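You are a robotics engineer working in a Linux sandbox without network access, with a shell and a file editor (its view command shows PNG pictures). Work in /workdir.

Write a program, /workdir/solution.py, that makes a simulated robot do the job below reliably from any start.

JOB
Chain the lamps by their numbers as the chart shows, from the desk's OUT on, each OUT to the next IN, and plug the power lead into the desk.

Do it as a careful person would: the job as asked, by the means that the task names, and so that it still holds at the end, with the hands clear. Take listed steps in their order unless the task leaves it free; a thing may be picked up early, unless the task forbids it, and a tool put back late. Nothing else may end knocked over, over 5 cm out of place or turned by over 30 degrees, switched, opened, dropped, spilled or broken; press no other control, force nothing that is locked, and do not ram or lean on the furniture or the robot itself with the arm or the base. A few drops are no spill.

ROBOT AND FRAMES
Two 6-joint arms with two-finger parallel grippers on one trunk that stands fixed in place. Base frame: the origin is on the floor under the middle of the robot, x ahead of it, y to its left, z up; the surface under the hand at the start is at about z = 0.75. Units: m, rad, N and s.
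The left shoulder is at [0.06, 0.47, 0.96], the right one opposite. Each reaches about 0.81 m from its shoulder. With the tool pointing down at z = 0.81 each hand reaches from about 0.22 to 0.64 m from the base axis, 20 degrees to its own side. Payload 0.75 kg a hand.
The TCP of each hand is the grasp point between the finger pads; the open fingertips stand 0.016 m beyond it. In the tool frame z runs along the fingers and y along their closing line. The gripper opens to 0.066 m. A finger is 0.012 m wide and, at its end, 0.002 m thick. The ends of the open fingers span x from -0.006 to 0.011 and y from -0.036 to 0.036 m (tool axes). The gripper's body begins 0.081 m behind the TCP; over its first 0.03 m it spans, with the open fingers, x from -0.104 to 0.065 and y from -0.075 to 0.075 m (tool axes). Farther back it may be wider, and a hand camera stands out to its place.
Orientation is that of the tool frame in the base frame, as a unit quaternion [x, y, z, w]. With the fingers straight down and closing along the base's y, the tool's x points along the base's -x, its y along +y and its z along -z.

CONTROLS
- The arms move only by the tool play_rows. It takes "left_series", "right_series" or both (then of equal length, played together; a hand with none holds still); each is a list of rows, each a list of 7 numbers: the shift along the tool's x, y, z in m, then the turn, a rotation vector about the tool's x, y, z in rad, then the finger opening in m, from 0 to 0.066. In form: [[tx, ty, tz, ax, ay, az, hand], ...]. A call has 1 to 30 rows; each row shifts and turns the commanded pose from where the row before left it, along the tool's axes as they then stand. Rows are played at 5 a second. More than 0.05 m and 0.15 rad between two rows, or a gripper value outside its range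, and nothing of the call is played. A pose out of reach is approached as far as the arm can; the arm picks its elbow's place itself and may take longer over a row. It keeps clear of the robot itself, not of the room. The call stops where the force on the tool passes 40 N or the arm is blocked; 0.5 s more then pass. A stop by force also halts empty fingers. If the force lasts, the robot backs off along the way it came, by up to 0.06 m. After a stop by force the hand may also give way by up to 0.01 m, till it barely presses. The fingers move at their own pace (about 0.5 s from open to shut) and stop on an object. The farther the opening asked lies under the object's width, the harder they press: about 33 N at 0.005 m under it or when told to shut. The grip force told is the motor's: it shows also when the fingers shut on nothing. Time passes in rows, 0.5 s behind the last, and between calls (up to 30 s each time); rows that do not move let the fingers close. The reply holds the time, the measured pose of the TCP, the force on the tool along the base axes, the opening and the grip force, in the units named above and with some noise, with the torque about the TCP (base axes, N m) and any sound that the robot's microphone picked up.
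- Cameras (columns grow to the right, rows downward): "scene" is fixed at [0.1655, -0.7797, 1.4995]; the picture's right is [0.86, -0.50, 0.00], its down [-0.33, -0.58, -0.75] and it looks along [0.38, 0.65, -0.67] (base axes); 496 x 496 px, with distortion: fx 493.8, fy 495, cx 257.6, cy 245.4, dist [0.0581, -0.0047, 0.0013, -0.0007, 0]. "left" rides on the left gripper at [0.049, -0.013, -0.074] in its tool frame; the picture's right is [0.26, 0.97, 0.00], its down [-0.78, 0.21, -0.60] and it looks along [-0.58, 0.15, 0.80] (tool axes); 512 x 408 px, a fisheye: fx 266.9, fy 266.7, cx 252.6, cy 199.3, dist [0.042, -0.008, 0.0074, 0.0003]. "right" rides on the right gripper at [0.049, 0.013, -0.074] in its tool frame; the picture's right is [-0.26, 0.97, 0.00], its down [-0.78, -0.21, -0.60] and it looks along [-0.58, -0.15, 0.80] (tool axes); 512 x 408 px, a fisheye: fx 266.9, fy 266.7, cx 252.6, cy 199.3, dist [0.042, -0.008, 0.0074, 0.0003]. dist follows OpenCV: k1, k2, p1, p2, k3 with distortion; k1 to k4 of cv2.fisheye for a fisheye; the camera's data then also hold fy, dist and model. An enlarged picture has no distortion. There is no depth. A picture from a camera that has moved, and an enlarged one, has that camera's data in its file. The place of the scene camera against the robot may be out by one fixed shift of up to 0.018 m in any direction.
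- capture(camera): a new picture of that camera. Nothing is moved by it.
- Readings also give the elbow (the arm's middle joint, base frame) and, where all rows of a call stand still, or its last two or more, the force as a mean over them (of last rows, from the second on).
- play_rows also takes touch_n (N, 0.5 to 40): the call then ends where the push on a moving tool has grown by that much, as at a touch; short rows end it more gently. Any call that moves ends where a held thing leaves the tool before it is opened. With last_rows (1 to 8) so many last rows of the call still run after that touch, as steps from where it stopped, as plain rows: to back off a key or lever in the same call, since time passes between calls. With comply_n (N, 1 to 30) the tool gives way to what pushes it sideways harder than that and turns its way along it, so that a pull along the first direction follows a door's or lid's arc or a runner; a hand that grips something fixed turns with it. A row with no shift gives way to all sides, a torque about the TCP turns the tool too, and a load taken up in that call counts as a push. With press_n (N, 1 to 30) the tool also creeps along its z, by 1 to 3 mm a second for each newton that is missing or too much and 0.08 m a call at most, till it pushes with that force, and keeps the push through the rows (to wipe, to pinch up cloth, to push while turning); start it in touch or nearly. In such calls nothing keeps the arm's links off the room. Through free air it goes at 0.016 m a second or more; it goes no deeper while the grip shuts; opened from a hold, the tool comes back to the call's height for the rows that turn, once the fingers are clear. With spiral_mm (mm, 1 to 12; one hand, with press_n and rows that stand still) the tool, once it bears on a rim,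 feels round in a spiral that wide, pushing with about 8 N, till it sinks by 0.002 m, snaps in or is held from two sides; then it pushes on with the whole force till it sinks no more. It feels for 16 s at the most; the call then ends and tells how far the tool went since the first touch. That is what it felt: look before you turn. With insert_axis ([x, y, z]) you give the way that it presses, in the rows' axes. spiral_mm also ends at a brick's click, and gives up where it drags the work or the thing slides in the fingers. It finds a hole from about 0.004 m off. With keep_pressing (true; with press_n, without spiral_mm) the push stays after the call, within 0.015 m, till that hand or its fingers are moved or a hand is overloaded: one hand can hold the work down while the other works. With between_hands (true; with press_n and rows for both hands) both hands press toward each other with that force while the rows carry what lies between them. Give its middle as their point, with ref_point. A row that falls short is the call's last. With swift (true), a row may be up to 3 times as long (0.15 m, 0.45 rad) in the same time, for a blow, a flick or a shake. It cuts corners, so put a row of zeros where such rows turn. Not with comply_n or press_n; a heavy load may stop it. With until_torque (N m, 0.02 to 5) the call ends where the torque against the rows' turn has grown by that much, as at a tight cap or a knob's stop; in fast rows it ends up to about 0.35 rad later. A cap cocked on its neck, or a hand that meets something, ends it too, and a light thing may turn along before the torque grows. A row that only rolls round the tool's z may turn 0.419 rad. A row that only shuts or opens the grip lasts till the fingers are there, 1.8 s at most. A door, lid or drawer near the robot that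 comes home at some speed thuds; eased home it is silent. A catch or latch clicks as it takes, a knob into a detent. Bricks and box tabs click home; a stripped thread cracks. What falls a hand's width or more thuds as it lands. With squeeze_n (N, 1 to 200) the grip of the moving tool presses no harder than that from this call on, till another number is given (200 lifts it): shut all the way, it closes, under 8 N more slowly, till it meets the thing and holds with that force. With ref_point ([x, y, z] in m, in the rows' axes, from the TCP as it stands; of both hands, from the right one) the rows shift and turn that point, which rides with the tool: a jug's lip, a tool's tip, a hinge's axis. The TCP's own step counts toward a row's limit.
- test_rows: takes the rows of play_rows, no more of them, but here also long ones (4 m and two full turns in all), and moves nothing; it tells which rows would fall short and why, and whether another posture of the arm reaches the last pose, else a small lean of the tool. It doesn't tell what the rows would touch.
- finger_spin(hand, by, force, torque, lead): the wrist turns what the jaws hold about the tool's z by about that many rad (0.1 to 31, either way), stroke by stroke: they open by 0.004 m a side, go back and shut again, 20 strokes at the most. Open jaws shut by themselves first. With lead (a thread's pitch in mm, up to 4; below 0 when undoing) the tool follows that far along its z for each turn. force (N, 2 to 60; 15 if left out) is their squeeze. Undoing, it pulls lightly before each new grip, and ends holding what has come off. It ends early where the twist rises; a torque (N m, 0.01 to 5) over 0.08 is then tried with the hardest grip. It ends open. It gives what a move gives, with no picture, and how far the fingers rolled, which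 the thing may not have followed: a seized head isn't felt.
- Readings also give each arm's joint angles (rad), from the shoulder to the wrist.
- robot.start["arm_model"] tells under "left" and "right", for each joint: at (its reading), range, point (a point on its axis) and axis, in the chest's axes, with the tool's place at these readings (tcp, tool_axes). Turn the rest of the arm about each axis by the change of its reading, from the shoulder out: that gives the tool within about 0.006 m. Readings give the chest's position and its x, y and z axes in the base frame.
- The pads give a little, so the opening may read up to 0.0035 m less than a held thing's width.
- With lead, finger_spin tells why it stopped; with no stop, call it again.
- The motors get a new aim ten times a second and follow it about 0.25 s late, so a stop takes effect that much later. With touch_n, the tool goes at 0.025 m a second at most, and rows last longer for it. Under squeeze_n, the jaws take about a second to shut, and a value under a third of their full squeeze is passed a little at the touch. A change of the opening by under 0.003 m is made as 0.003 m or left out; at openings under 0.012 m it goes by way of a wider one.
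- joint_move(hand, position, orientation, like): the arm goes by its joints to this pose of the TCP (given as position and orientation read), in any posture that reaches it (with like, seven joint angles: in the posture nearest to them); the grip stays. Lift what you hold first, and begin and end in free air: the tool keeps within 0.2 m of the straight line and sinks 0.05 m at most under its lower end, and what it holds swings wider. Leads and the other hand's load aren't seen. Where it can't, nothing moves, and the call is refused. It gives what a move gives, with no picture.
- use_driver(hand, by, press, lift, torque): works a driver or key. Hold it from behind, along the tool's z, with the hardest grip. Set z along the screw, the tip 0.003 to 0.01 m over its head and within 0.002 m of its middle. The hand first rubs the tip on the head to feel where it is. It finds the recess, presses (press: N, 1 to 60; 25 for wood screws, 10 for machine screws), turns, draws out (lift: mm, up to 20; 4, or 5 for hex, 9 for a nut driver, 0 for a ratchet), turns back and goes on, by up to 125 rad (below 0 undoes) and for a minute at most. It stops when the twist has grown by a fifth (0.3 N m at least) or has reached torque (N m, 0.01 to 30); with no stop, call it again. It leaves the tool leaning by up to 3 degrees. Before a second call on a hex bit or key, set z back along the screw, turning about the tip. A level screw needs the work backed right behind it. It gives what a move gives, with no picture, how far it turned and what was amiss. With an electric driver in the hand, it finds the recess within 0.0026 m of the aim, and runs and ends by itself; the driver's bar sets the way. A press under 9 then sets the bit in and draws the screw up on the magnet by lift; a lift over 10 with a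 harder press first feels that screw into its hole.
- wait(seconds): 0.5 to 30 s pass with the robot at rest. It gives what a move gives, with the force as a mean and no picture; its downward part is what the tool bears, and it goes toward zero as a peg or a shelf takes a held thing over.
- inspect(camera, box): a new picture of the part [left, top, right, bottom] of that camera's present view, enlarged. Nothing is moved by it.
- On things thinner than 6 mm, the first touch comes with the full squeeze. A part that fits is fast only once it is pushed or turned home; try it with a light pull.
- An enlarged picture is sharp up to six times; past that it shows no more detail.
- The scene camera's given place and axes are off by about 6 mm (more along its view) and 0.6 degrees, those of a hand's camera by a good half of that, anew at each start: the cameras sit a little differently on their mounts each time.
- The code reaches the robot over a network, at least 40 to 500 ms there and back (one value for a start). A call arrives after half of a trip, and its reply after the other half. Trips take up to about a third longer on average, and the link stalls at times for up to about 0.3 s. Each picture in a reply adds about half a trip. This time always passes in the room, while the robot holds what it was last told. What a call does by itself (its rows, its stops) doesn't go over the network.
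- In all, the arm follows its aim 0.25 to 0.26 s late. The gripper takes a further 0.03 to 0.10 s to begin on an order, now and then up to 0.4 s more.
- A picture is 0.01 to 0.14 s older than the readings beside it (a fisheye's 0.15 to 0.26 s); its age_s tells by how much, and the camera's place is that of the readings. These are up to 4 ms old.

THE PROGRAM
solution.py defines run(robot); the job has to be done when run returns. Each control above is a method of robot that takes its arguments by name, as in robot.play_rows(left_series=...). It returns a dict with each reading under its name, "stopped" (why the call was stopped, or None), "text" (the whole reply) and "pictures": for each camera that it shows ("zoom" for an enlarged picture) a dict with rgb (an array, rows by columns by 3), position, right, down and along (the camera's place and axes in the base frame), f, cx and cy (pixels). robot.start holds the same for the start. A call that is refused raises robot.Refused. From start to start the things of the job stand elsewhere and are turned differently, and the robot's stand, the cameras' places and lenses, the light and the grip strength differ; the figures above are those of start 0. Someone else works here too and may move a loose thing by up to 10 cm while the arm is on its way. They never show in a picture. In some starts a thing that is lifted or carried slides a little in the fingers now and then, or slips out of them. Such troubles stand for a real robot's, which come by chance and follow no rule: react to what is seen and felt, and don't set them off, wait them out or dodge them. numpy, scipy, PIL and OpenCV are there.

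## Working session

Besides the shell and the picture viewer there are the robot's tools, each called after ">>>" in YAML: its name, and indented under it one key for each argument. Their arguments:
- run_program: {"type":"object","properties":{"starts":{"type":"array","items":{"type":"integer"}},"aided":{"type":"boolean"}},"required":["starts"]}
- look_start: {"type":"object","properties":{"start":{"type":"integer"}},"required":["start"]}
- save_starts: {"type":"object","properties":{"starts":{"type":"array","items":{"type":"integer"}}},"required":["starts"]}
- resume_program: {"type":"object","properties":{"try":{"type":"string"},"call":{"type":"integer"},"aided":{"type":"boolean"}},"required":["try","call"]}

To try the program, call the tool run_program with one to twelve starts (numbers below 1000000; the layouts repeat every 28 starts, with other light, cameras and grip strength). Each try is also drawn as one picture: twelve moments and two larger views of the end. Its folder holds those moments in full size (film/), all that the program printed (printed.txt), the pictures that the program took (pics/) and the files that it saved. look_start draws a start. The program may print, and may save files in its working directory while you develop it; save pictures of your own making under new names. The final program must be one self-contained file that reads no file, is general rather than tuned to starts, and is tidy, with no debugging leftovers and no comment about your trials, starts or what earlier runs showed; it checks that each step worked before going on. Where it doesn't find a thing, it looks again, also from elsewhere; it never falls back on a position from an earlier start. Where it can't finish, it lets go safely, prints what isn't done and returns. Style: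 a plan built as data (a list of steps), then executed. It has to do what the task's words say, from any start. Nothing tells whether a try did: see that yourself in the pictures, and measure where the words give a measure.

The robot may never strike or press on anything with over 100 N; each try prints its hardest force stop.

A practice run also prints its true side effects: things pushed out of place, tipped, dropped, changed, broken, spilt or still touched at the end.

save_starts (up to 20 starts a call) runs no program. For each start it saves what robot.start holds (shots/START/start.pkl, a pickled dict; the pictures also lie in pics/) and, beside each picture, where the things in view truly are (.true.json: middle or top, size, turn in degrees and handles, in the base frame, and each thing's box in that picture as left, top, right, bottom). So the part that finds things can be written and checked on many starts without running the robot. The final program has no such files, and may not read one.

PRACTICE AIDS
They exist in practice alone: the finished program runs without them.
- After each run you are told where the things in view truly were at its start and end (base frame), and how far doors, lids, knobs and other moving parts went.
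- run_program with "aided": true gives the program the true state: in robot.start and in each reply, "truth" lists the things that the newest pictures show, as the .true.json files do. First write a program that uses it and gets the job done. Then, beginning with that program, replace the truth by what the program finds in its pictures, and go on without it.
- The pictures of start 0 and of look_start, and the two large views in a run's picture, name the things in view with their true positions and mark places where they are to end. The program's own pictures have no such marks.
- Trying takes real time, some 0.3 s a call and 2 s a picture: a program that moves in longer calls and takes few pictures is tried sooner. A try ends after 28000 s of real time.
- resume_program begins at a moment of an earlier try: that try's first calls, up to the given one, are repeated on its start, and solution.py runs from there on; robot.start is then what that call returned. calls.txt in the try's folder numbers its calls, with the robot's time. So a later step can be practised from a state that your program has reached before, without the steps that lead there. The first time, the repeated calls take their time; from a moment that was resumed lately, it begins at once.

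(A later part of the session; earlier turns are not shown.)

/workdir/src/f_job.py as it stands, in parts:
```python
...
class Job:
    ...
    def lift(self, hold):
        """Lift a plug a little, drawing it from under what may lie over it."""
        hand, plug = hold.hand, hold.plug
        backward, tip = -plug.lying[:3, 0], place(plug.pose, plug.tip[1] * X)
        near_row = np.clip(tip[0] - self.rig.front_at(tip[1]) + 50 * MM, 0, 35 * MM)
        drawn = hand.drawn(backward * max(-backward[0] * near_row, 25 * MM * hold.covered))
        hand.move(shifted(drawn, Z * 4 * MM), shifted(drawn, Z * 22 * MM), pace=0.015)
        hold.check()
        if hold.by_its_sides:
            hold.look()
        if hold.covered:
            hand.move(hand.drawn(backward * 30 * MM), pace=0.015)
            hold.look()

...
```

View /workdir/v/a.png

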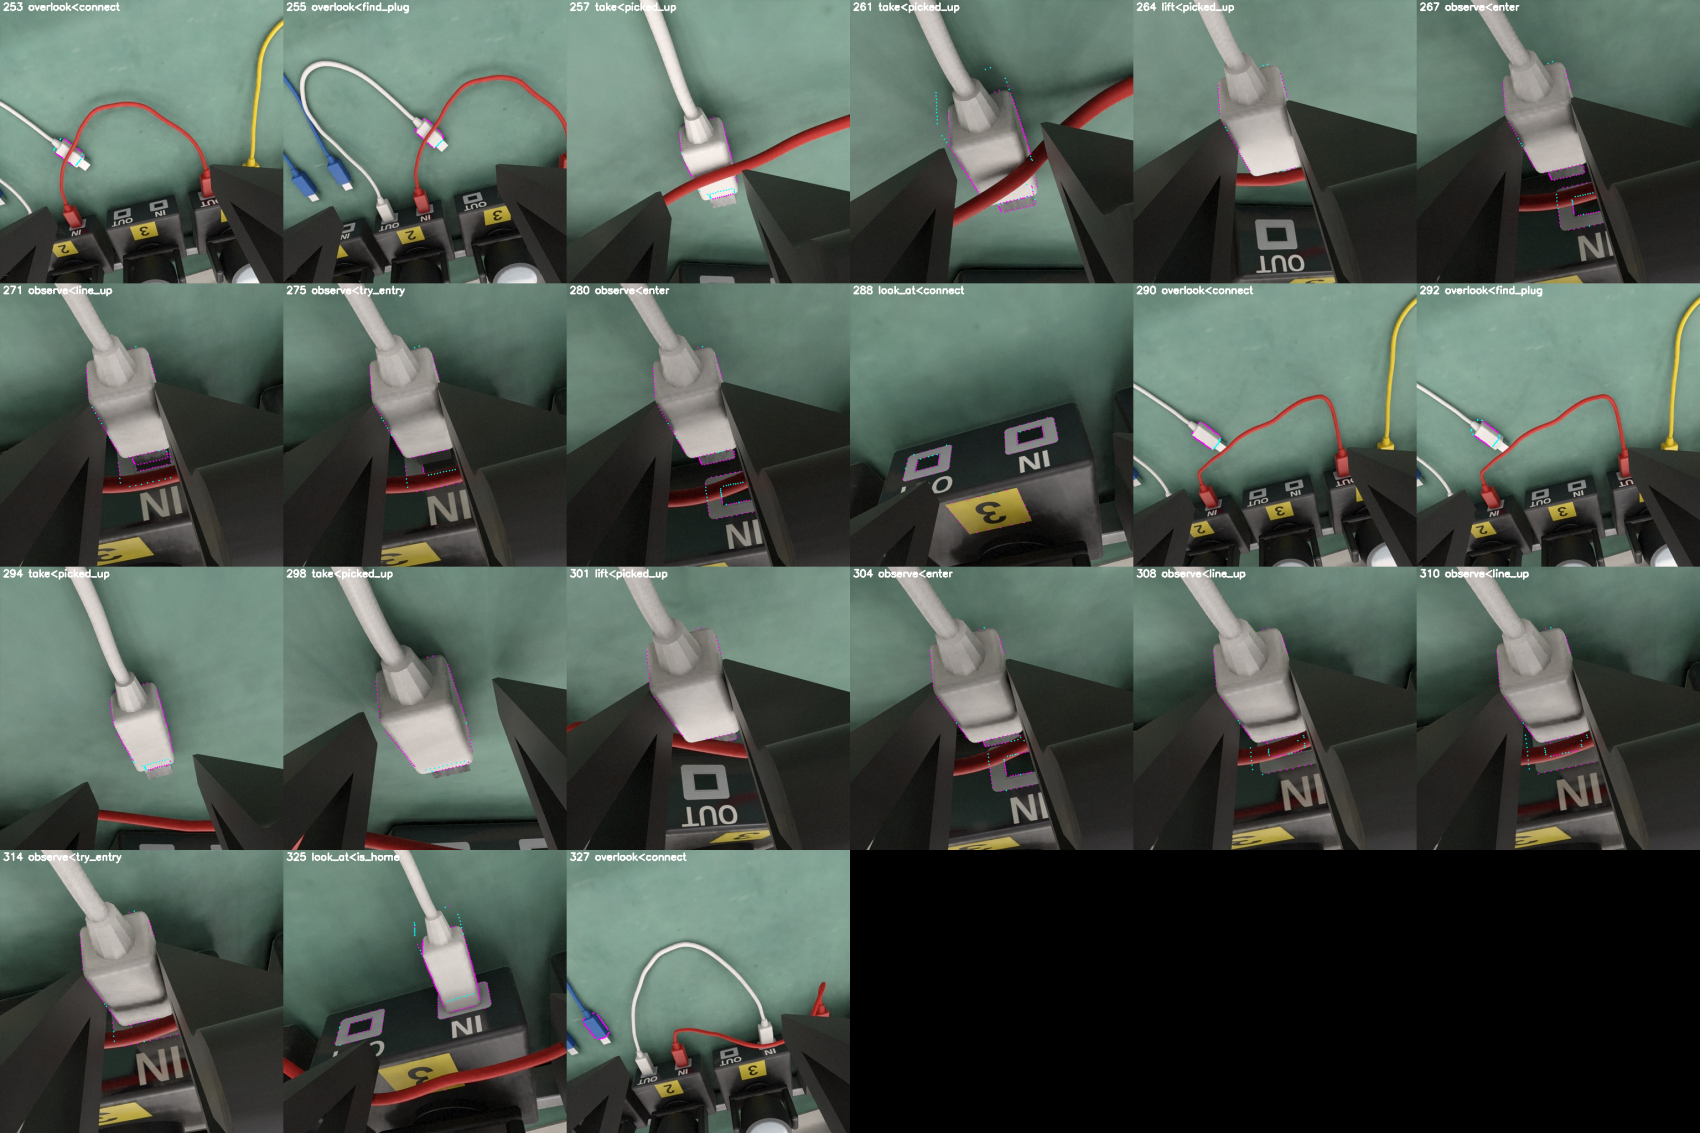

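View /workdir/runs/027_start43/film.png

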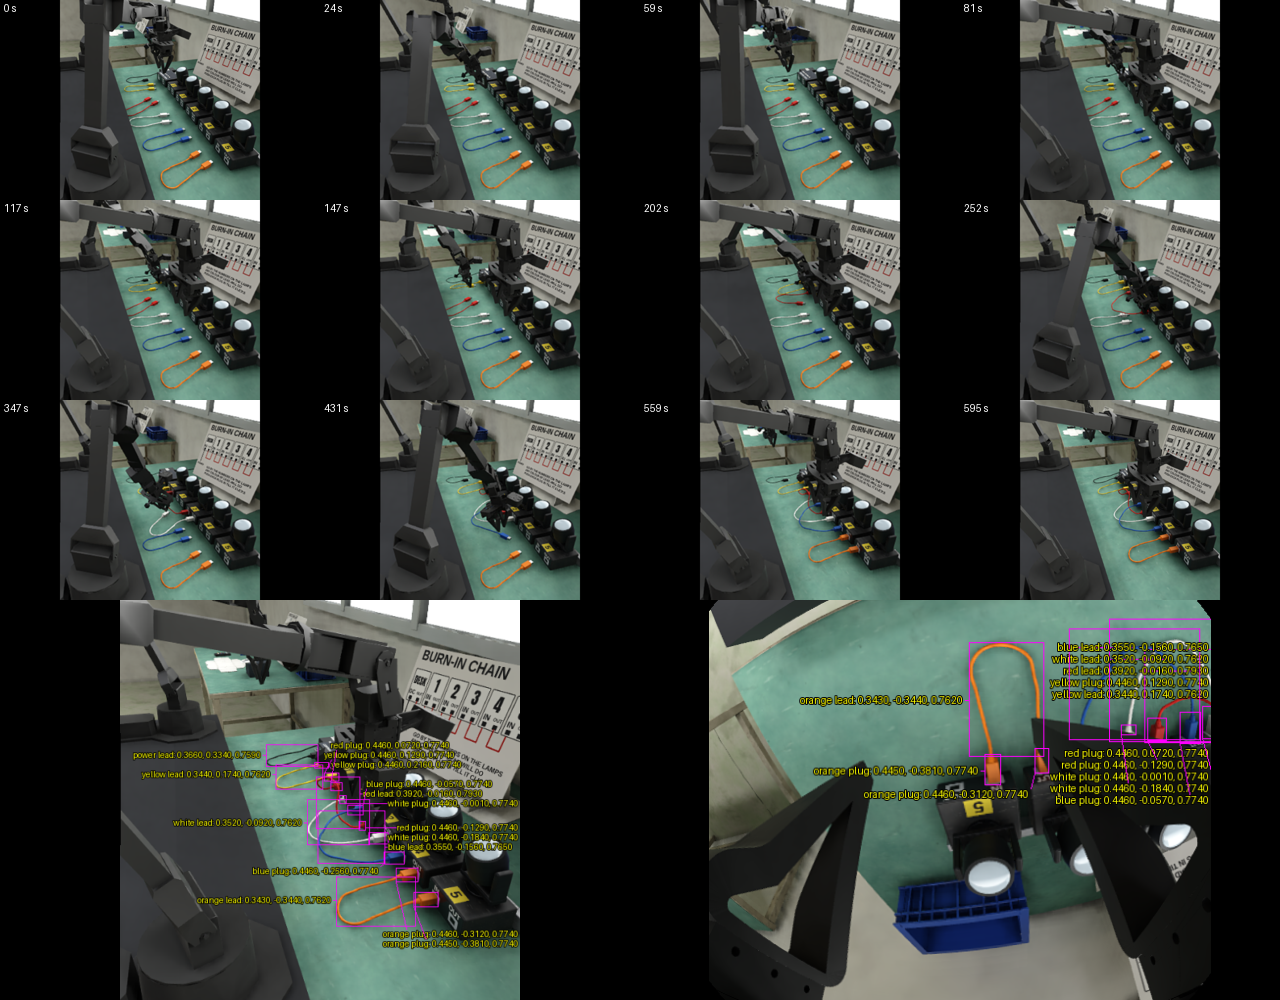

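```bash
cd /workdir && cp -r src src_027 && sed -i 's/25 \* MM \* hold.covered/40 * MM * hold.covered/' src/f_job.py && grep -n "hold.covered))" src/f_job.py && sh build.sh && df -h /workdir | tail -1 && du -sh runs
```

```text
325:        drawn = hand.drawn(backward * max(-backward[0] * near_row, 40 * MM * hold.covered))
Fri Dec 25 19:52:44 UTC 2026
/dev/vda        252G  6.8G   75G   9% /
4.9G	runs
```

>>> run_program:
  starts: [55,56,57,58,59,60,62,63,64,65,66,71]

```text
start 55: the program ran to its end; ended at 664 s after 479 calls; force stops 0; side effects: none; picture: runs/028_start55/film.png
truly, at the start (base frame, m): yellow lead middle [0.317, 0.199, 0.753]; yellow plug middle [0.424, 0.194, 0.757], turned -108.0 degrees; yellow plug middle [0.407, 0.141, 0.757], turned -108.0 degrees; red lead middle [0.312, 0.018, 0.753]; red plug middle [0.417, 0.037, 0.757], turned -95.0 degrees; red plug middle [0.413, -0.018, 0.757], turned -95.0 degrees; white lead middle [0.243, -0.146, 0.752]; white plug middle [0.308, -0.062, 0.757], turned -53.0 degrees; white plug middle [0.342, -0.106, 0.757], turned -53.0 degrees; blue lead middle [0.3, -0.251, 0.753]; blue plug middle [0.381, -0.181, 0.757], turned -64.0 degrees; blue plug middle [0.406, -0.231, 0.757], turned -64.0 degrees; orange lead middle [0.306, -0.403, 0.753]; orange plug middle [0.392, -0.339, 0.757], turned -68.0 degrees; orange plug middle [0.412, -0.391, 0.757], turned -68.0 degrees; power lead middle [0.396, 0.335, 0.755]
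truly, at the end (base frame, m): yellow lead middle [0.394, 0.168, 0.762]; yellow plug middle [0.496, 0.206, 0.774], turned -90.0 degrees; yellow plug middle [0.496, 0.128, 0.774], turned -90.0 degrees; red lead middle [0.406, -0.028, 0.762]; red plug middle [0.496, 0.072, 0.774], turned -89.0 degrees; red plug middle [0.496, -0.129, 0.774], turned -91.0 degrees; white lead middle [0.402, -0.098, 0.762]; white plug middle [0.495, -0.001, 0.774], turned -86.0 degrees; white plug middle [0.496, -0.184, 0.774], turned -93.0 degrees; blue lead middle [0.405, -0.156, 0.764]; blue plug middle [0.496, -0.057, 0.774], turned -90.0 degrees; blue plug middle [0.496, -0.257, 0.774], turned -91.0 degrees; orange lead middle [0.394, -0.348, 0.762]; orange plug middle [0.496, -0.313, 0.774], turned -89.0 degrees; orange plug middle [0.496, -0.384, 0.774], turned -90.0 degrees; power lead middle [0.416, 0.337, 0.759]

start 56: the program ran to its end; ended at 617 s after 468 calls; force stops 0; side effects: none; picture: runs/028_start56/film.png
truly, at the start (base frame, m): yellow lead middle [0.295, 0.181, 0.753]; yellow plug middle [0.401, 0.199, 0.757], turned -96.0 degrees; yellow plug middle [0.395, 0.143, 0.757], turned -96.0 degrees; red lead middle [0.35, -0.025, 0.753]; red plug middle [0.457, -0.016, 0.757], turned -101.0 degrees; red plug middle [0.447, -0.071, 0.757], turned -101.0 degrees; white lead middle [0.276, -0.152, 0.753]; white plug middle [0.375, -0.113, 0.757], turned -83.0 degrees; white plug middle [0.382, -0.168, 0.757], turned -83.0 degrees; blue lead middle [0.244, -0.232, 0.753]; blue plug middle [0.351, -0.24, 0.757], turned -110.0 degrees; blue plug middle [0.332, -0.293, 0.757], turned -110.0 degrees; orange lead middle [0.303, -0.431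, 0.753]; orange plug middle [0.399, -0.384, 0.757], turned -79.0 degrees; orange plug middle [0.41, -0.439, 0.757], turned -79.0 degrees; power lead middle [0.402, 0.298, 0.755]
truly, at the end (base frame, m): yellow lead middle [0.394, 0.118, 0.763]; yellow plug middle [0.496, 0.155, 0.774], turned -90.0 degrees; yellow plug middle [0.496, 0.078, 0.774], turned -90.0 degrees; red lead middle [0.406, -0.077, 0.762]; red plug middle [0.496, 0.022, 0.774], turned -89.0 degrees; red plug middle [0.496, -0.178, 0.774], turned -92.0 degrees; white lead middle [0.403, -0.143, 0.763]; white plug middle [0.496, -0.051, 0.774], turned -89.0 degrees; white plug middle [0.496, -0.234, 0.774], turned -91.0 degrees; blue lead middle [0.405, -0.205, 0.764]; blue plug middle [0.496, -0.107, 0.774], turned -89.0 degrees; blue plug middle [0.496, -0.306, 0.774], turned -91.0 degrees; orange lead middle [0.394, -0.396, 0.762]; orange plug middle [0.496, -0.362, 0.774], turned -90.0 degrees; orange plug middle [0.496, -0.433, 0.773], turned -90.0 degrees; power lead middle [0.416, 0.282, 0.76]

start 57: the program ran to its end; ended at 878 s after 545 calls; force stops 0; side effects: none; picture: runs/028_start57/film.png
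truly, at the start (base frame, m): yellow lead middle [0.329, 0.146, 0.753]; yellow plug middle [0.418, 0.205, 0.757], turned -72.0 degrees; yellow plug middle [0.436, 0.152, 0.757], turned -71.0 degrees; red lead middle [0.402, 0.016, 0.753]; red plug middle [0.509, 0.03, 0.757], turned -98.0 degrees; red plug middle [0.501, -0.026, 0.757], turned -98.0 degrees; white lead middle [0.351, -0.142, 0.753]; white plug middle [0.443, -0.088, 0.757], turned -74.0 degrees; white plug middle [0.458, -0.142, 0.757], turned -74.0 degrees; blue lead middle [0.352, -0.242, 0.753]; blue plug middle [0.451, -0.198, 0.757], turned -81.0 degrees; blue plug middle [0.459, -0.253, 0.757], turned -81.0 degrees; orange lead middle [0.32, -0.362, 0.753]; orange plug middle [0.427, -0.349, 0.757], turned -98.0 degrees; orange plug middle [0.418, -0.405, 0.757], turned -98.0 degrees; power lead middle [0.447, 0.294, 0.755]
truly, at the end (base frame, m): yellow lead middle [0.444, 0.121, 0.762]; yellow plug middle [0.546, 0.162, 0.774], turned -90.0 degrees; yellow plug middle [0.546, 0.078, 0.774], turned -90.0 degrees; red lead middle [0.456, -0.077, 0.763]; red plug middle [0.546, 0.022, 0.774], turned -89.0 degrees; red plug middle [0.546, -0.179, 0.774], turned -91.0 degrees; white lead middle [0.453, -0.143, 0.763]; white plug middle [0.546, -0.051, 0.774], turned -90.0 degrees; white plug middle [0.546, -0.235, 0.774], turned -91.0 degrees; blue lead middle [0.455, -0.204, 0.763]; blue plug middle [0.546, -0.107, 0.774], turned -89.0 degrees; blue plug middle [0.546, -0.306, 0.774], turned -91.0 degrees; orange lead middle [0.444, -0.398, 0.763]; orange plug middle [0.546, -0.362, 0.774], turned -90.0 degrees; orange plug middle [0.546, -0.434, 0.774], turned -90.0 degrees; power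 lead middle [0.466, 0.292, 0.76]

start 58: the program ran to its end; ended at 799 s after 610 calls; force stops 0; side effects: none; picture: runs/028_start58/film.png
truly, at the start (base frame, m): yellow lead middle [0.369, 0.207, 0.753]; yellow plug middle [0.476, 0.195, 0.757], turned -112.0 degrees; yellow plug middle [0.455, 0.143, 0.757], turned -112.0 degrees; red lead middle [0.394, 0.069, 0.753]; red plug middle [0.501, 0.056, 0.757], turned -112.0 degrees; red plug middle [0.48, 0.004, 0.757], turned -112.0 degrees; white lead middle [0.342, -0.108, 0.753]; white plug middle [0.417, -0.031, 0.757], turned -59.0 degrees; white plug middle [0.446, -0.079, 0.757], turned -59.0 degrees; blue lead middle [0.32, -0.21, 0.753]; blue plug middle [0.421, -0.172, 0.757], turned -85.0 degrees; blue plug middle [0.426, -0.228, 0.757], turned -85.0 degrees; orange lead middle [0.368, -0.36, 0.753]; orange plug middle [0.466, -0.317, 0.757], turned -82.0 degrees; orange plug middle [0.475, -0.372, 0.757], turned -81.0 degrees; power lead middle [0.446, 0.348, 0.755]
truly, at the end (base frame, m): yellow lead middle [0.444, 0.17, 0.762]; yellow plug middle [0.546, 0.211, 0.774], turned -90.0 degrees; yellow plug middle [0.546, 0.128, 0.774], turned -90.0 degrees; red lead middle [0.454, -0.024, 0.762]; red plug middle [0.546, 0.072, 0.774], turned -90.0 degrees; red plug middle [0.545, -0.125, 0.774], turned -93.0 degrees; white lead middle [0.446, -0.098, 0.762]; white plug middle [0.541, -0.006, 0.774], turned -84.0 degrees; white plug middle [0.542, -0.18, 0.774], turned -95.0 degrees; blue lead middle [0.453, -0.159, 0.765]; blue plug middle [0.545, -0.061, 0.774], turned -87.0 degrees; blue plug middle [0.546, -0.256, 0.774], turned -91.0 degrees; orange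 lead middle [0.443, -0.35, 0.763]; orange plug middle [0.546, -0.312, 0.774], turned -90.0 degrees; orange plug middle [0.545, -0.385, 0.774], turned -87.0 degrees; power lead middle [0.466, 0.338, 0.76]

start 59: the program ran to its end; ended at 680 s after 493 calls; force stops 0; side effects: none; picture: runs/028_start59/film.png
truly, at the start (base frame, m): yellow lead middle [0.398, 0.016, 0.753]; yellow plug middle [0.495, 0.06, 0.757], turned -81.0 degrees; yellow plug middle [0.504, 0.005, 0.757], turned -81.0 degrees; red lead middle [0.34, -0.162, 0.753]; red plug middle [0.427, -0.099, 0.757], turned -69.0 degrees; red plug middle [0.447, -0.151, 0.757], turned -69.0 degrees; white lead middle [0.272, -0.244, 0.752]; white plug middle [0.355, -0.175, 0.758], turned -65.0 degrees; white plug middle [0.378, -0.227, 0.757], turned -65.0 degrees; blue lead middle [0.377, -0.303, 0.753]; blue plug middle [0.484, -0.315, 0.757], turned -111.0 degrees; blue plug middle [0.463, -0.367, 0.757], turned -111.0 degrees; orange lead middle [0.36, -0.511, 0.753]; orange plug middle [0.467, -0.508, 0.757], turned -104.0 degrees; orange plug middle [0.453, -0.562, 0.757], turned -104.0 degrees; power lead middle [0.436, 0.209, 0.755]
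truly, at the end (base frame, m): yellow lead middle [0.444, 0.02, 0.762]; yellow plug middle [0.546, 0.062, 0.774], turned -90.0 degrees; yellow plug middle [0.546, -0.022, 0.774], turned -90.0 degrees; red lead middle [0.456, -0.177, 0.761]; red plug middle [0.546, -0.079, 0.774], turned -90.0 degrees; red plug middle [0.546, -0.278, 0.774], turned -92.0 degrees; white lead middle [0.453, -0.244, 0.764]; white plug middle [0.546, -0.151, 0.774], turned -89.0 degrees; white plug middle [0.546, -0.335, 0.774], turned -90.0 degrees; blue lead middle [0.455, -0.305, 0.762]; blue plug middle [0.546, -0.207, 0.774], turned -89.0 degrees; blue plug middle [0.546, -0.406, 0.774], turned -91.0 degrees; orange lead middle [0.444, -0.504, 0.763]; orange plug middle [0.546, -0.462, 0.774], turned -90.0 degrees; orange plug middle [0.546, -0.547, 0.774], turned -90.0 degrees; power lead middle [0.466, 0.182, 0.759]

start 60: the program ran to its end; ended at 576 s after 487 calls; force stops 0; side effects: none; picture: runs/028_start60/film.png
truly, at the start (base frame, m): yellow lead middle [0.396, 0.224, 0.753]; yellow plug middle [0.502, 0.235, 0.757], turned -99.0 degrees; yellow plug middle [0.493, 0.18, 0.757], turned -99.0 degrees; red lead middle [0.388, 0.084, 0.753]; red plug middle [0.495, 0.075, 0.757], turned -110.0 degrees; red plug middle [0.475, 0.022, 0.757], turned -110.0 degrees; white lead middle [0.382, -0.078, 0.753]; white plug middle [0.488, -0.093, 0.757], turned -113.0 degrees; white plug middle [0.466, -0.144, 0.757], turned -113.0 degrees; blue lead middle [0.409, -0.215, 0.753]; blue plug middle [0.514, -0.195, 0.757], turned -94.0 degrees; blue plug middle [0.51, -0.251, 0.757], turned -94.0 degrees; orange lead middle [0.353, -0.299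, 0.753]; orange plug middle [0.458, -0.321, 0.757], turned -117.0 degrees; orange plug middle [0.433, -0.371, 0.757], turned -117.0 degrees; power lead middle [0.452, 0.352, 0.755]
truly, at the end (base frame, m): yellow lead middle [0.444, 0.168, 0.762]; yellow plug middle [0.546, 0.205, 0.774], turned -90.0 degrees; yellow plug middle [0.546, 0.128, 0.774], turned -90.0 degrees; red lead middle [0.455, -0.025, 0.762]; red plug middle [0.546, 0.072, 0.774], turned -89.0 degrees; red plug middle [0.545, -0.127, 0.774], turned -93.0 degrees; white lead middle [0.452, -0.094, 0.763]; white plug middle [0.546, -0.003, 0.774], turned -89.0 degrees; white plug middle [0.546, -0.184, 0.774], turned -91.0 degrees; blue lead middle [0.454, -0.157, 0.765]; blue plug middle [0.546, -0.06, 0.774], turned -89.0 degrees; blue plug middle [0.546, -0.256, 0.774], turned -92.0 degrees; orange lead middle [0.444, -0.349, 0.763]; orange plug middle [0.546, -0.312, 0.774], turned -90.0 degrees; orange plug middle [0.546, -0.383, 0.774], turned -88.0 degrees; power lead middle [0.466, 0.327, 0.759]

start 62: the program ran to its end; ended at 919 s after 660 calls; force stops 0; side effects: none; picture: runs/028_start62/film.png
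truly, at the start (base frame, m): yellow lead middle [0.296, 0.314, 0.753]; yellow plug middle [0.401, 0.29, 0.757], turned -118.0 degrees; yellow plug middle [0.374, 0.241, 0.757], turned -118.0 degrees; red lead middle [0.34, 0.175, 0.753]; red plug middle [0.443, 0.208, 0.757], turned -88.0 degrees; red plug middle [0.445, 0.152, 0.757], turned -88.0 degrees; white lead middle [0.257, -0.022, 0.753]; white plug middle [0.363, -0.012, 0.757], turned -100.0 degrees; white plug middle [0.354, -0.067, 0.757], turned -100.0 degrees; blue lead middle [0.342, -0.196, 0.753]; blue plug middle [0.448, -0.177, 0.757], turned -95.0 degrees; blue plug middle [0.443, -0.233, 0.757], turned -95.0 degrees; orange lead middle [0.269, -0.346, 0.753]; orange plug middle [0.334, -0.262, 0.757], turned -53.0 degrees; orange plug middle [0.368, -0.307, 0.757], turned -53.0 degrees; power lead middle [0.4, 0.397, 0.755]
truly, at the end (base frame, m): yellow lead middle [0.37, 0.253, 0.762]; yellow plug middle [0.496, 0.257, 0.774], turned -90.0 degrees; yellow plug middle [0.434, 0.19, 0.774], turned -102.0 degrees; red lead middle [0.324, -0.043, 0.762]; red plug middle [0.496, -0.078, 0.774], turned -91.0 degrees; red plug middle [0.226, -0.008, 0.684], turned -53.0 degrees; white lead middle [0.403, -0.044, 0.762]; white plug middle [0.496, 0.048, 0.774], turned -89.0 degrees; white plug middle [0.496, -0.135, 0.774], turned -90.0 degrees; blue lead middle [0.404, -0.106, 0.77]; blue plug middle [0.496, -0.008, 0.774], turned -89.0 degrees; blue plug middle [0.496, -0.206, 0.774], turned -91.0 degrees; orange lead middle [0.394, -0.299, 0.763]; orange plug middle [0.496, -0.263, 0.774], turned -90.0 degrees; orange plug middle [0.496, -0.335, 0.774], turned -88.0 degrees; power lead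 middle [0.416, 0.385, 0.759]
lamp 1's OUT: the plug has clicked, but isn't seen clearly
lamp 1's IN: the plug has clicked, but isn't seen clearly

start 63: the program ran to its end; ended at 730 s after 519 calls; force stops 0; side effects: none; picture: runs/028_start63/film.png
truly, at the start (base frame, m): yellow lead middle [0.36, 0.245, 0.753]; yellow plug middle [0.465, 0.269, 0.757], turned -92.0 degrees; yellow plug middle [0.463, 0.213, 0.757], turned -92.0 degrees; red lead middle [0.401, 0.123, 0.753]; red plug middle [0.501, 0.162, 0.757], turned -84.0 degrees; red plug middle [0.507, 0.106, 0.757], turned -84.0 degrees; white lead middle [0.39, -0.028, 0.753]; white plug middle [0.484, 0.022, 0.757], turned -77.0 degrees; white plug middle [0.497, -0.033, 0.757], turned -77.0 degrees; blue lead middle [0.362, -0.196, 0.753]; blue plug middle [0.463, -0.158, 0.757], turned -85.0 degrees; blue plug middle [0.468, -0.214, 0.757], turned -85.0 degrees; orange lead middle [0.403, -0.233, 0.754]; orange plug middle [0.502, -0.275, 0.757], turned -128.0 degrees; orange plug middle [0.467, -0.319, 0.757], turned -128.0 degrees; power lead middle [0.438, 0.413, 0.755]
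truly, at the end (base frame, m): yellow lead middle [0.444, 0.219, 0.762]; yellow plug middle [0.546, 0.257, 0.774], turned -90.0 degrees; yellow plug middle [0.546, 0.178, 0.774], turned -90.0 degrees; red lead middle [0.455, 0.022, 0.763]; red plug middle [0.546, 0.122, 0.774], turned -88.0 degrees; red plug middle [0.546, -0.078, 0.774], turned -91.0 degrees; white lead middle [0.453, -0.042, 0.761]; white plug middle [0.546, 0.05, 0.774], turned -89.0 degrees; white plug middle [0.546, -0.134, 0.774], turned -92.0 degrees; blue lead middle [0.456, -0.113, 0.764]; blue plug middle [0.546, -0.206, 0.774], turned -91.0 degrees; orange lead middle [0.466, -0.253, 0.769]; orange plug middle [0.546, -0.262, 0.774], turned -91.0 degrees; orange plug middle [0.546, -0.333, 0.774], turned -93.0 degrees; power lead middle [0.467, 0.378, 0.759]; black plug middle [0.545, 0.327, 0.774], turned -90.0 degrees

start 64: the program ran to its end; ended at 655 s after 543 calls; force stops 0; side effects: none; picture: runs/028_start64/film.png
truly, at the start (base frame, m): yellow lead middle [0.35, 0.067, 0.753]; yellow plug middle [0.444, 0.119, 0.757], turned -76.0 degrees; yellow plug middle [0.457, 0.064, 0.757], turned -76.0 degrees; red lead middle [0.393, -0.066, 0.753]; red plug middle [0.467, 0.012, 0.757], turned -59.0 degrees; red plug middle [0.496, -0.036, 0.757], turned -59.0 degrees; white lead middle [0.4, -0.162, 0.753]; white plug middle [0.492, -0.107, 0.757], turned -74.0 degrees; white plug middle [0.507, -0.161, 0.757], turned -74.0 degrees; blue lead middle [0.389, -0.312, 0.753]; blue plug middle [0.481, -0.257, 0.757], turned -74.0 degrees; blue plug middle [0.496, -0.311, 0.757], turned -74.0 degrees; orange lead middle [0.314, -0.443, 0.753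]; orange plug middle [0.397, -0.376, 0.757], turned -67.0 degrees; orange plug middle [0.42, -0.428, 0.757], turned -67.0 degrees; power lead middle [0.441, 0.296, 0.755]
truly, at the end (base frame, m): yellow lead middle [0.444, 0.121, 0.762]; yellow plug middle [0.546, 0.161, 0.774], turned -90.0 degrees; yellow plug middle [0.546, 0.078, 0.774], turned -90.0 degrees; red lead middle [0.455, -0.078, 0.764]; red plug middle [0.546, 0.022, 0.774], turned -88.0 degrees; red plug middle [0.546, -0.178, 0.774], turned -91.0 degrees; white lead middle [0.453, -0.144, 0.762]; white plug middle [0.546, -0.051, 0.774], turned -89.0 degrees; white plug middle [0.546, -0.234, 0.774], turned -91.0 degrees; blue lead middle [0.455, -0.205, 0.765]; blue plug middle [0.546, -0.107, 0.774], turned -90.0 degrees; blue plug middle [0.546, -0.306, 0.774], turned -92.0 degrees; orange lead middle [0.444, -0.397, 0.763]; orange plug middle [0.546, -0.362, 0.774], turned -90.0 degrees; orange plug middle [0.546, -0.434, 0.774], turned -91.0 degrees; power lead middle [0.466, 0.289, 0.76]

start 65: the program ran to its end; ended at 666 s after 513 calls; force stops 0; side effects: none; picture: runs/028_start65/film.png
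truly, at the start (base frame, m): yellow lead middle [0.343, 0.064, 0.754]; yellow plug middle [0.423, 0.132, 0.757], turned -66.0 degrees; yellow plug middle [0.45, 0.082, 0.758], turned -67.0 degrees; red lead middle [0.402, 0.011, 0.754]; red plug middle [0.498, -0.027, 0.757], turned -129.0 degrees; red plug middle [0.471, -0.077, 0.757], turned -130.0 degrees; white lead middle [0.346, -0.112, 0.753]; white plug middle [0.452, -0.127, 0.757], turned -113.0 degrees; white plug middle [0.43, -0.179, 0.757], turned -113.0 degrees; blue lead middle [0.319, -0.302, 0.753]; blue plug middle [0.419, -0.262, 0.757], turned -83.0 degrees; blue plug middle [0.426, -0.317, 0.757], turned -83.0 degrees; orange lead middle [0.364, -0.486, 0.753]; orange plug middle [0.462, -0.443, 0.757], turned -81.0 degrees; orange plug middle [0.471, -0.498, 0.757], turned -81.0 degrees; power lead middle [0.438, 0.258, 0.755]
truly, at the end (base frame, m): yellow lead middle [0.462, 0.026, 0.764]; yellow plug middle [0.546, 0.104, 0.774], turned -87.0 degrees; yellow plug middle [0.546, 0.028, 0.774], turned -89.0 degrees; red lead middle [0.457, -0.111, 0.764]; red plug middle [0.546, -0.028, 0.774], turned -90.0 degrees; red plug middle [0.545, -0.223, 0.774], turned -96.0 degrees; white lead middle [0.445, -0.196, 0.763]; white plug middle [0.542, -0.106, 0.774], turned -84.0 degrees; white plug middle [0.541, -0.279, 0.774], turned -97.0 degrees; blue lead middle [0.453, -0.259, 0.765]; blue plug middle [0.545, -0.161, 0.774], turned -88.0 degrees; blue plug middle [0.546, -0.356, 0.774], turned -91.0 degrees; orange lead middle [0.444, -0.453, 0.762]; orange plug middle [0.546, -0.412, 0.774], turned -90.0 degrees; orange plug middle [0.546, -0.497, 0.774], turned -90.0 degrees;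 power lead middle [0.466, 0.228, 0.76]

start 66: the program ran to its end; ended at 786 s after 612 calls; force stops 0; side effects: none; picture: runs/028_start66/film.png
truly, at the start (base frame, m): yellow lead middle [0.376, 0.297, 0.753]; yellow plug middle [0.48, 0.274, 0.757], turned -118.0 degrees; yellow plug middle [0.455, 0.224, 0.757], turned -118.0 degrees; red lead middle [0.382, 0.083, 0.753]; red plug middle [0.464, 0.152, 0.757], turned -65.0 degrees; red plug middle [0.488, 0.102, 0.757], turned -65.0 degrees; white lead middle [0.366, -0.053, 0.753]; white plug middle [0.471, -0.029, 0.757], turned -92.0 degrees; white plug middle [0.469, -0.085, 0.757], turned -92.0 degrees; blue lead middle [0.268, -0.153, 0.75]; blue plug middle [0.366, -0.11, 0.757], turned -81.0 degrees; blue plug middle [0.375, -0.165, 0.757], turned -81.0 degrees; orange lead middle [0.338, -0.322, 0.753]; orange plug middle [0.436, -0.279, 0.757], turned -81.0 degrees; orange plug middle [0.444, -0.334, 0.757], turned -81.0 degrees; power lead middle [0.437, 0.417, 0.755]
truly, at the end (base frame, m): yellow lead middle [0.444, 0.218, 0.762]; yellow plug middle [0.546, 0.255, 0.774], turned -90.0 degrees; yellow plug middle [0.546, 0.179, 0.774], turned -90.0 degrees; red lead middle [0.456, 0.023, 0.762]; red plug middle [0.546, 0.123, 0.774], turned -90.0 degrees; red plug middle [0.546, -0.078, 0.774], turned -92.0 degrees; white lead middle [0.452, -0.044, 0.762]; white plug middle [0.546, 0.05, 0.774], turned -87.0 degrees; white plug middle [0.546, -0.134, 0.774], turned -91.0 degrees; blue lead middle [0.455, -0.105, 0.764]; blue plug middle [0.546, -0.006, 0.774], turned -90.0 degrees; blue plug middle [0.546, -0.206, 0.774], turned -91.0 degrees; orange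 lead middle [0.444, -0.301, 0.762]; orange plug middle [0.546, -0.262, 0.774], turned -90.0 degrees; orange plug middle [0.546, -0.342, 0.774], turned -91.0 degrees; power lead middle [0.466, 0.378, 0.759]

start 71: the program ran to its end; ended at 737 s after 484 calls; force stops 0; side effects: none; picture: runs/028_start71/film.png
truly, at the start (base frame, m): yellow lead middle [0.279, 0.227, 0.753]; yellow plug middle [0.386, 0.233, 0.757], turned -102.0 degrees; yellow plug middle [0.374, 0.178, 0.757], turned -102.0 degrees; red lead middle [0.24, 0.001, 0.753]; red plug middle [0.32, 0.072, 0.757], turned -64.0 degrees; red plug middle [0.345, 0.022, 0.757], turned -64.0 degrees; white lead middle [0.247, -0.108, 0.753]; white plug middle [0.354, -0.098, 0.757], turned -99.0 degrees; white plug middle [0.345, -0.153, 0.757], turned -99.0 degrees; blue lead middle [0.275, -0.26, 0.753]; blue plug middle [0.377, -0.226, 0.757], turned -87.0 degrees; blue plug middle [0.38, -0.282, 0.757], turned -87.0 degrees; orange lead middle [0.287, -0.421, 0.753]; orange plug middle [0.379, -0.367, 0.757], turned -75.0 degrees; orange plug middle [0.394, -0.421, 0.757], turned -75.0 degrees; power lead middle [0.339, 0.36, 0.755]
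truly, at the end (base frame, m): yellow lead middle [0.344, 0.173, 0.762]; yellow plug middle [0.446, 0.216, 0.774], turned -90.0 degrees; yellow plug middle [0.446, 0.128, 0.774], turned -90.0 degrees; red lead middle [0.356, -0.028, 0.762]; red plug middle [0.446, 0.072, 0.774], turned -89.0 degrees; red plug middle [0.446, -0.128, 0.774], turned -91.0 degrees; white lead middle [0.352, -0.094, 0.763]; white plug middle [0.446, -0.002, 0.774], turned -89.0 degrees; white plug middle [0.446, -0.184, 0.774], turned -91.0 degrees; blue lead middle [0.355, -0.156, 0.764]; blue plug middle [0.446, -0.058, 0.774], turned -89.0 degrees; blue plug middle [0.446, -0.256, 0.774], turned -91.0 degrees; orange lead middle [0.343, -0.345, 0.762]; orange plug middle [0.446, -0.313, 0.774], turned -89.0 degrees; orange plug middle [0.445, -0.382, 0.774], turned -92.0 degrees; power lead middle [0.366, 0.334, 0.759]
lamp 2's IN: the red plug has turned in the fingers
```

```bash
cd /workdir && ls && cat tr.sh && sh tr.sh 028_start62 | cut -c1-220 | head -300
```

```text
ba.py
ba2.py
ba3.py
ba_init.pkl
ba_out.pkl
bm.pkl
bm.py
bm_prep.py
build.sh
cal.py
dev.py
e1.py
e10.py
e11.py
e12.py
e13.py
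e14.py
e15.py
e16.py
e17.py
e18.py
e19.py
e2.py
e20.py
e21.py
e22.py
e23.py
e24.py
e25.py
e26.py
e27.py
e28.py
e29.py
e3.py
e30.py
e31.py
e32.py
e33.py
e34.py
e35.py
e4.py
e5.py
e6.py
e7.py
e8.py
e9.py
exp.py
exp2.py
exp3.py
exp4.py
exp_ins.py
f1.py
f2.py
k1.py
k2.py
k3.py
k4.py
k5.py
kin.py
lib0.py
m1.py
m2.py
mont.py
off.py
p1.py
pics
pu.py
runs
s1.py
shots
solution.py
src
src_017
src_018
src_019
src_020
src_022
src_023
src_026
src_027
start0
t1.py
t10.py
t11.py
t12.py
t2.py
t3.py
t4.py
t5.py
t6.py
t7.py
t8.py
t9.py
tb.py
tr.sh
tr2.sh
v
vw.py
for r in "$@"; do echo "== $r"; cut -c1-170 runs/$r/trace.txt | grep -v "lamps \|over \|press\|  see \|slide\|   out \| plan \|fingers True\| False  \| True  \|gaps\|snap\|  spot\|[0-9] HOME.* clicked" | sed 's/ seat.*|.*\( [A-Z]\{4,\}.*\)$/\1/; s/ seat .*//; s/ 757.6 |.* \([-0-9.]*\)$/ h\1/; s/  */ /g'; done
== 028_start62
 54 75 IN THE WAY the desk's OUT red(451,206,1,0.93) of lamp 1's OUT by 30
 63 87 pick left tilt 18 skew 0 along -17 CROSSED red(411,205,2,0.99) gap 15.8
 69 96 put down 437.3 106.0 h-41.2
 80 111 pick left tilt 18 skew 0 along -17 CROSSED yel(376,299,-28,1.00) gap 15.8
 112 151 pick left tilt 18 skew 0 along -17 CROSSED yel(395,208,-26,1.00) gap 15.9
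 145 193 pick left tilt 18 skew 0 along -17 SNUG CROSSED red(408,133,-40,1.00) gap 15.8
 174 234 STAGING red(448,163,60,0.96) for [503.6 -78.8]
 183 252 pick left tilt 18 skew 0 along -17 CROSSED red(429,129,60,1.00) gap 15.8
 189 266 put down 345.6 -65.4 h-109.1
 190 270 !! None thud []
 208 300 pick right tilt 30 skew -22 along -17 red(279,153,127,0.88) gap 13.9
 215 322 !! None pop []
 215 322 put down 247.4 -41.2 770.6 | -24.1 64.3 -126.1
 227 343 pick right tilt 22 skew 0 along -17 red(432,63,33,0.89) gap 13.9
 233 355 put down 391.6 73.1 770.6 | 51.1 21.2 41.5
 249 382 slid search, q was 0.00 -4.5 0.0 4.5 | 0.0 0.0 0.0
 249 382 pick right tilt 18 skew 0 along -24 SNUG CROSSED red(358,25,54,0.83) gap 13.8
 255 396 put down 407.5 60.9 770.6 | 51.6 19.1 37.5
 270 422 pick right tilt 18 skew 0 along -17 CROSSED red(355,42,10,1.00) gap 15.8
 328 492 pick right tilt 18 skew 0 along -17 whi(352,-74,-2,0.88) gap 15.9
 351 522 STAGING whi(388,-7,53,0.83) for [503.5 48.8]
 361 539 pick right tilt 18 skew 0 along -17 whi(388,-9,55,0.87) gap 15.8
 367 547 put down 352.4 75.3 h77.9
 379 567 pick left tilt 22 skew 0 along -17 whi(348,72,80,1.00) gap 15.8
 440 645 pick right tilt 35 skew 0 along -17 blu(444,-178,-4,1.00) gap 15.9
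 489 707 pick right tilt 18 skew 0 along -17 CROSSED blu(425,-191,-54,1.00) gap 15.8
 524 751 pick right tilt 18 skew 22 along -17 CROSSED ora(308,-276,61,1.00) gap 15.9
 557 791 pick right tilt 18 skew 0 along -17 CROSSED ora(386,-316,-31,1.00) gap 15.8
 613 862 follow failed red 505.0 121.1 773.6 | 0.0 0.0 0.1 q 0.00 c 0.00
 615 864 follow failed red 505.0 121.1 773.6 | 0.0 0.0 0.1 q 0.00 c 0.00
 617 867 follow failed red 505.0 121.1 773.6 | 0.0 0.0 0.1 q 0.00 c 0.00
 617 867 >>> lamp 1's OUT: the plug has clicked, but isn't seen clearly
 619 869 follow failed yellow 505.0 177.1 773.6 | 0.0 0.0 0.1 q 0.00 c 0.00
 621 872 follow failed yellow 505.0 177.1 773.6 | 0.0 0.0 0.1 q 0.00 c 0.00
 623 874 follow failed yellow 505.0 177.1 773.6 | 0.0 0.0 0.1 q 0.07 c 0.00
 623 874 >>> lamp 1's IN: the plug has clicked, but isn't seen clearly
 636 891 pick left tilt 18 skew 0 along -17 bla(444,337,6,0.96) gap 15.8
```

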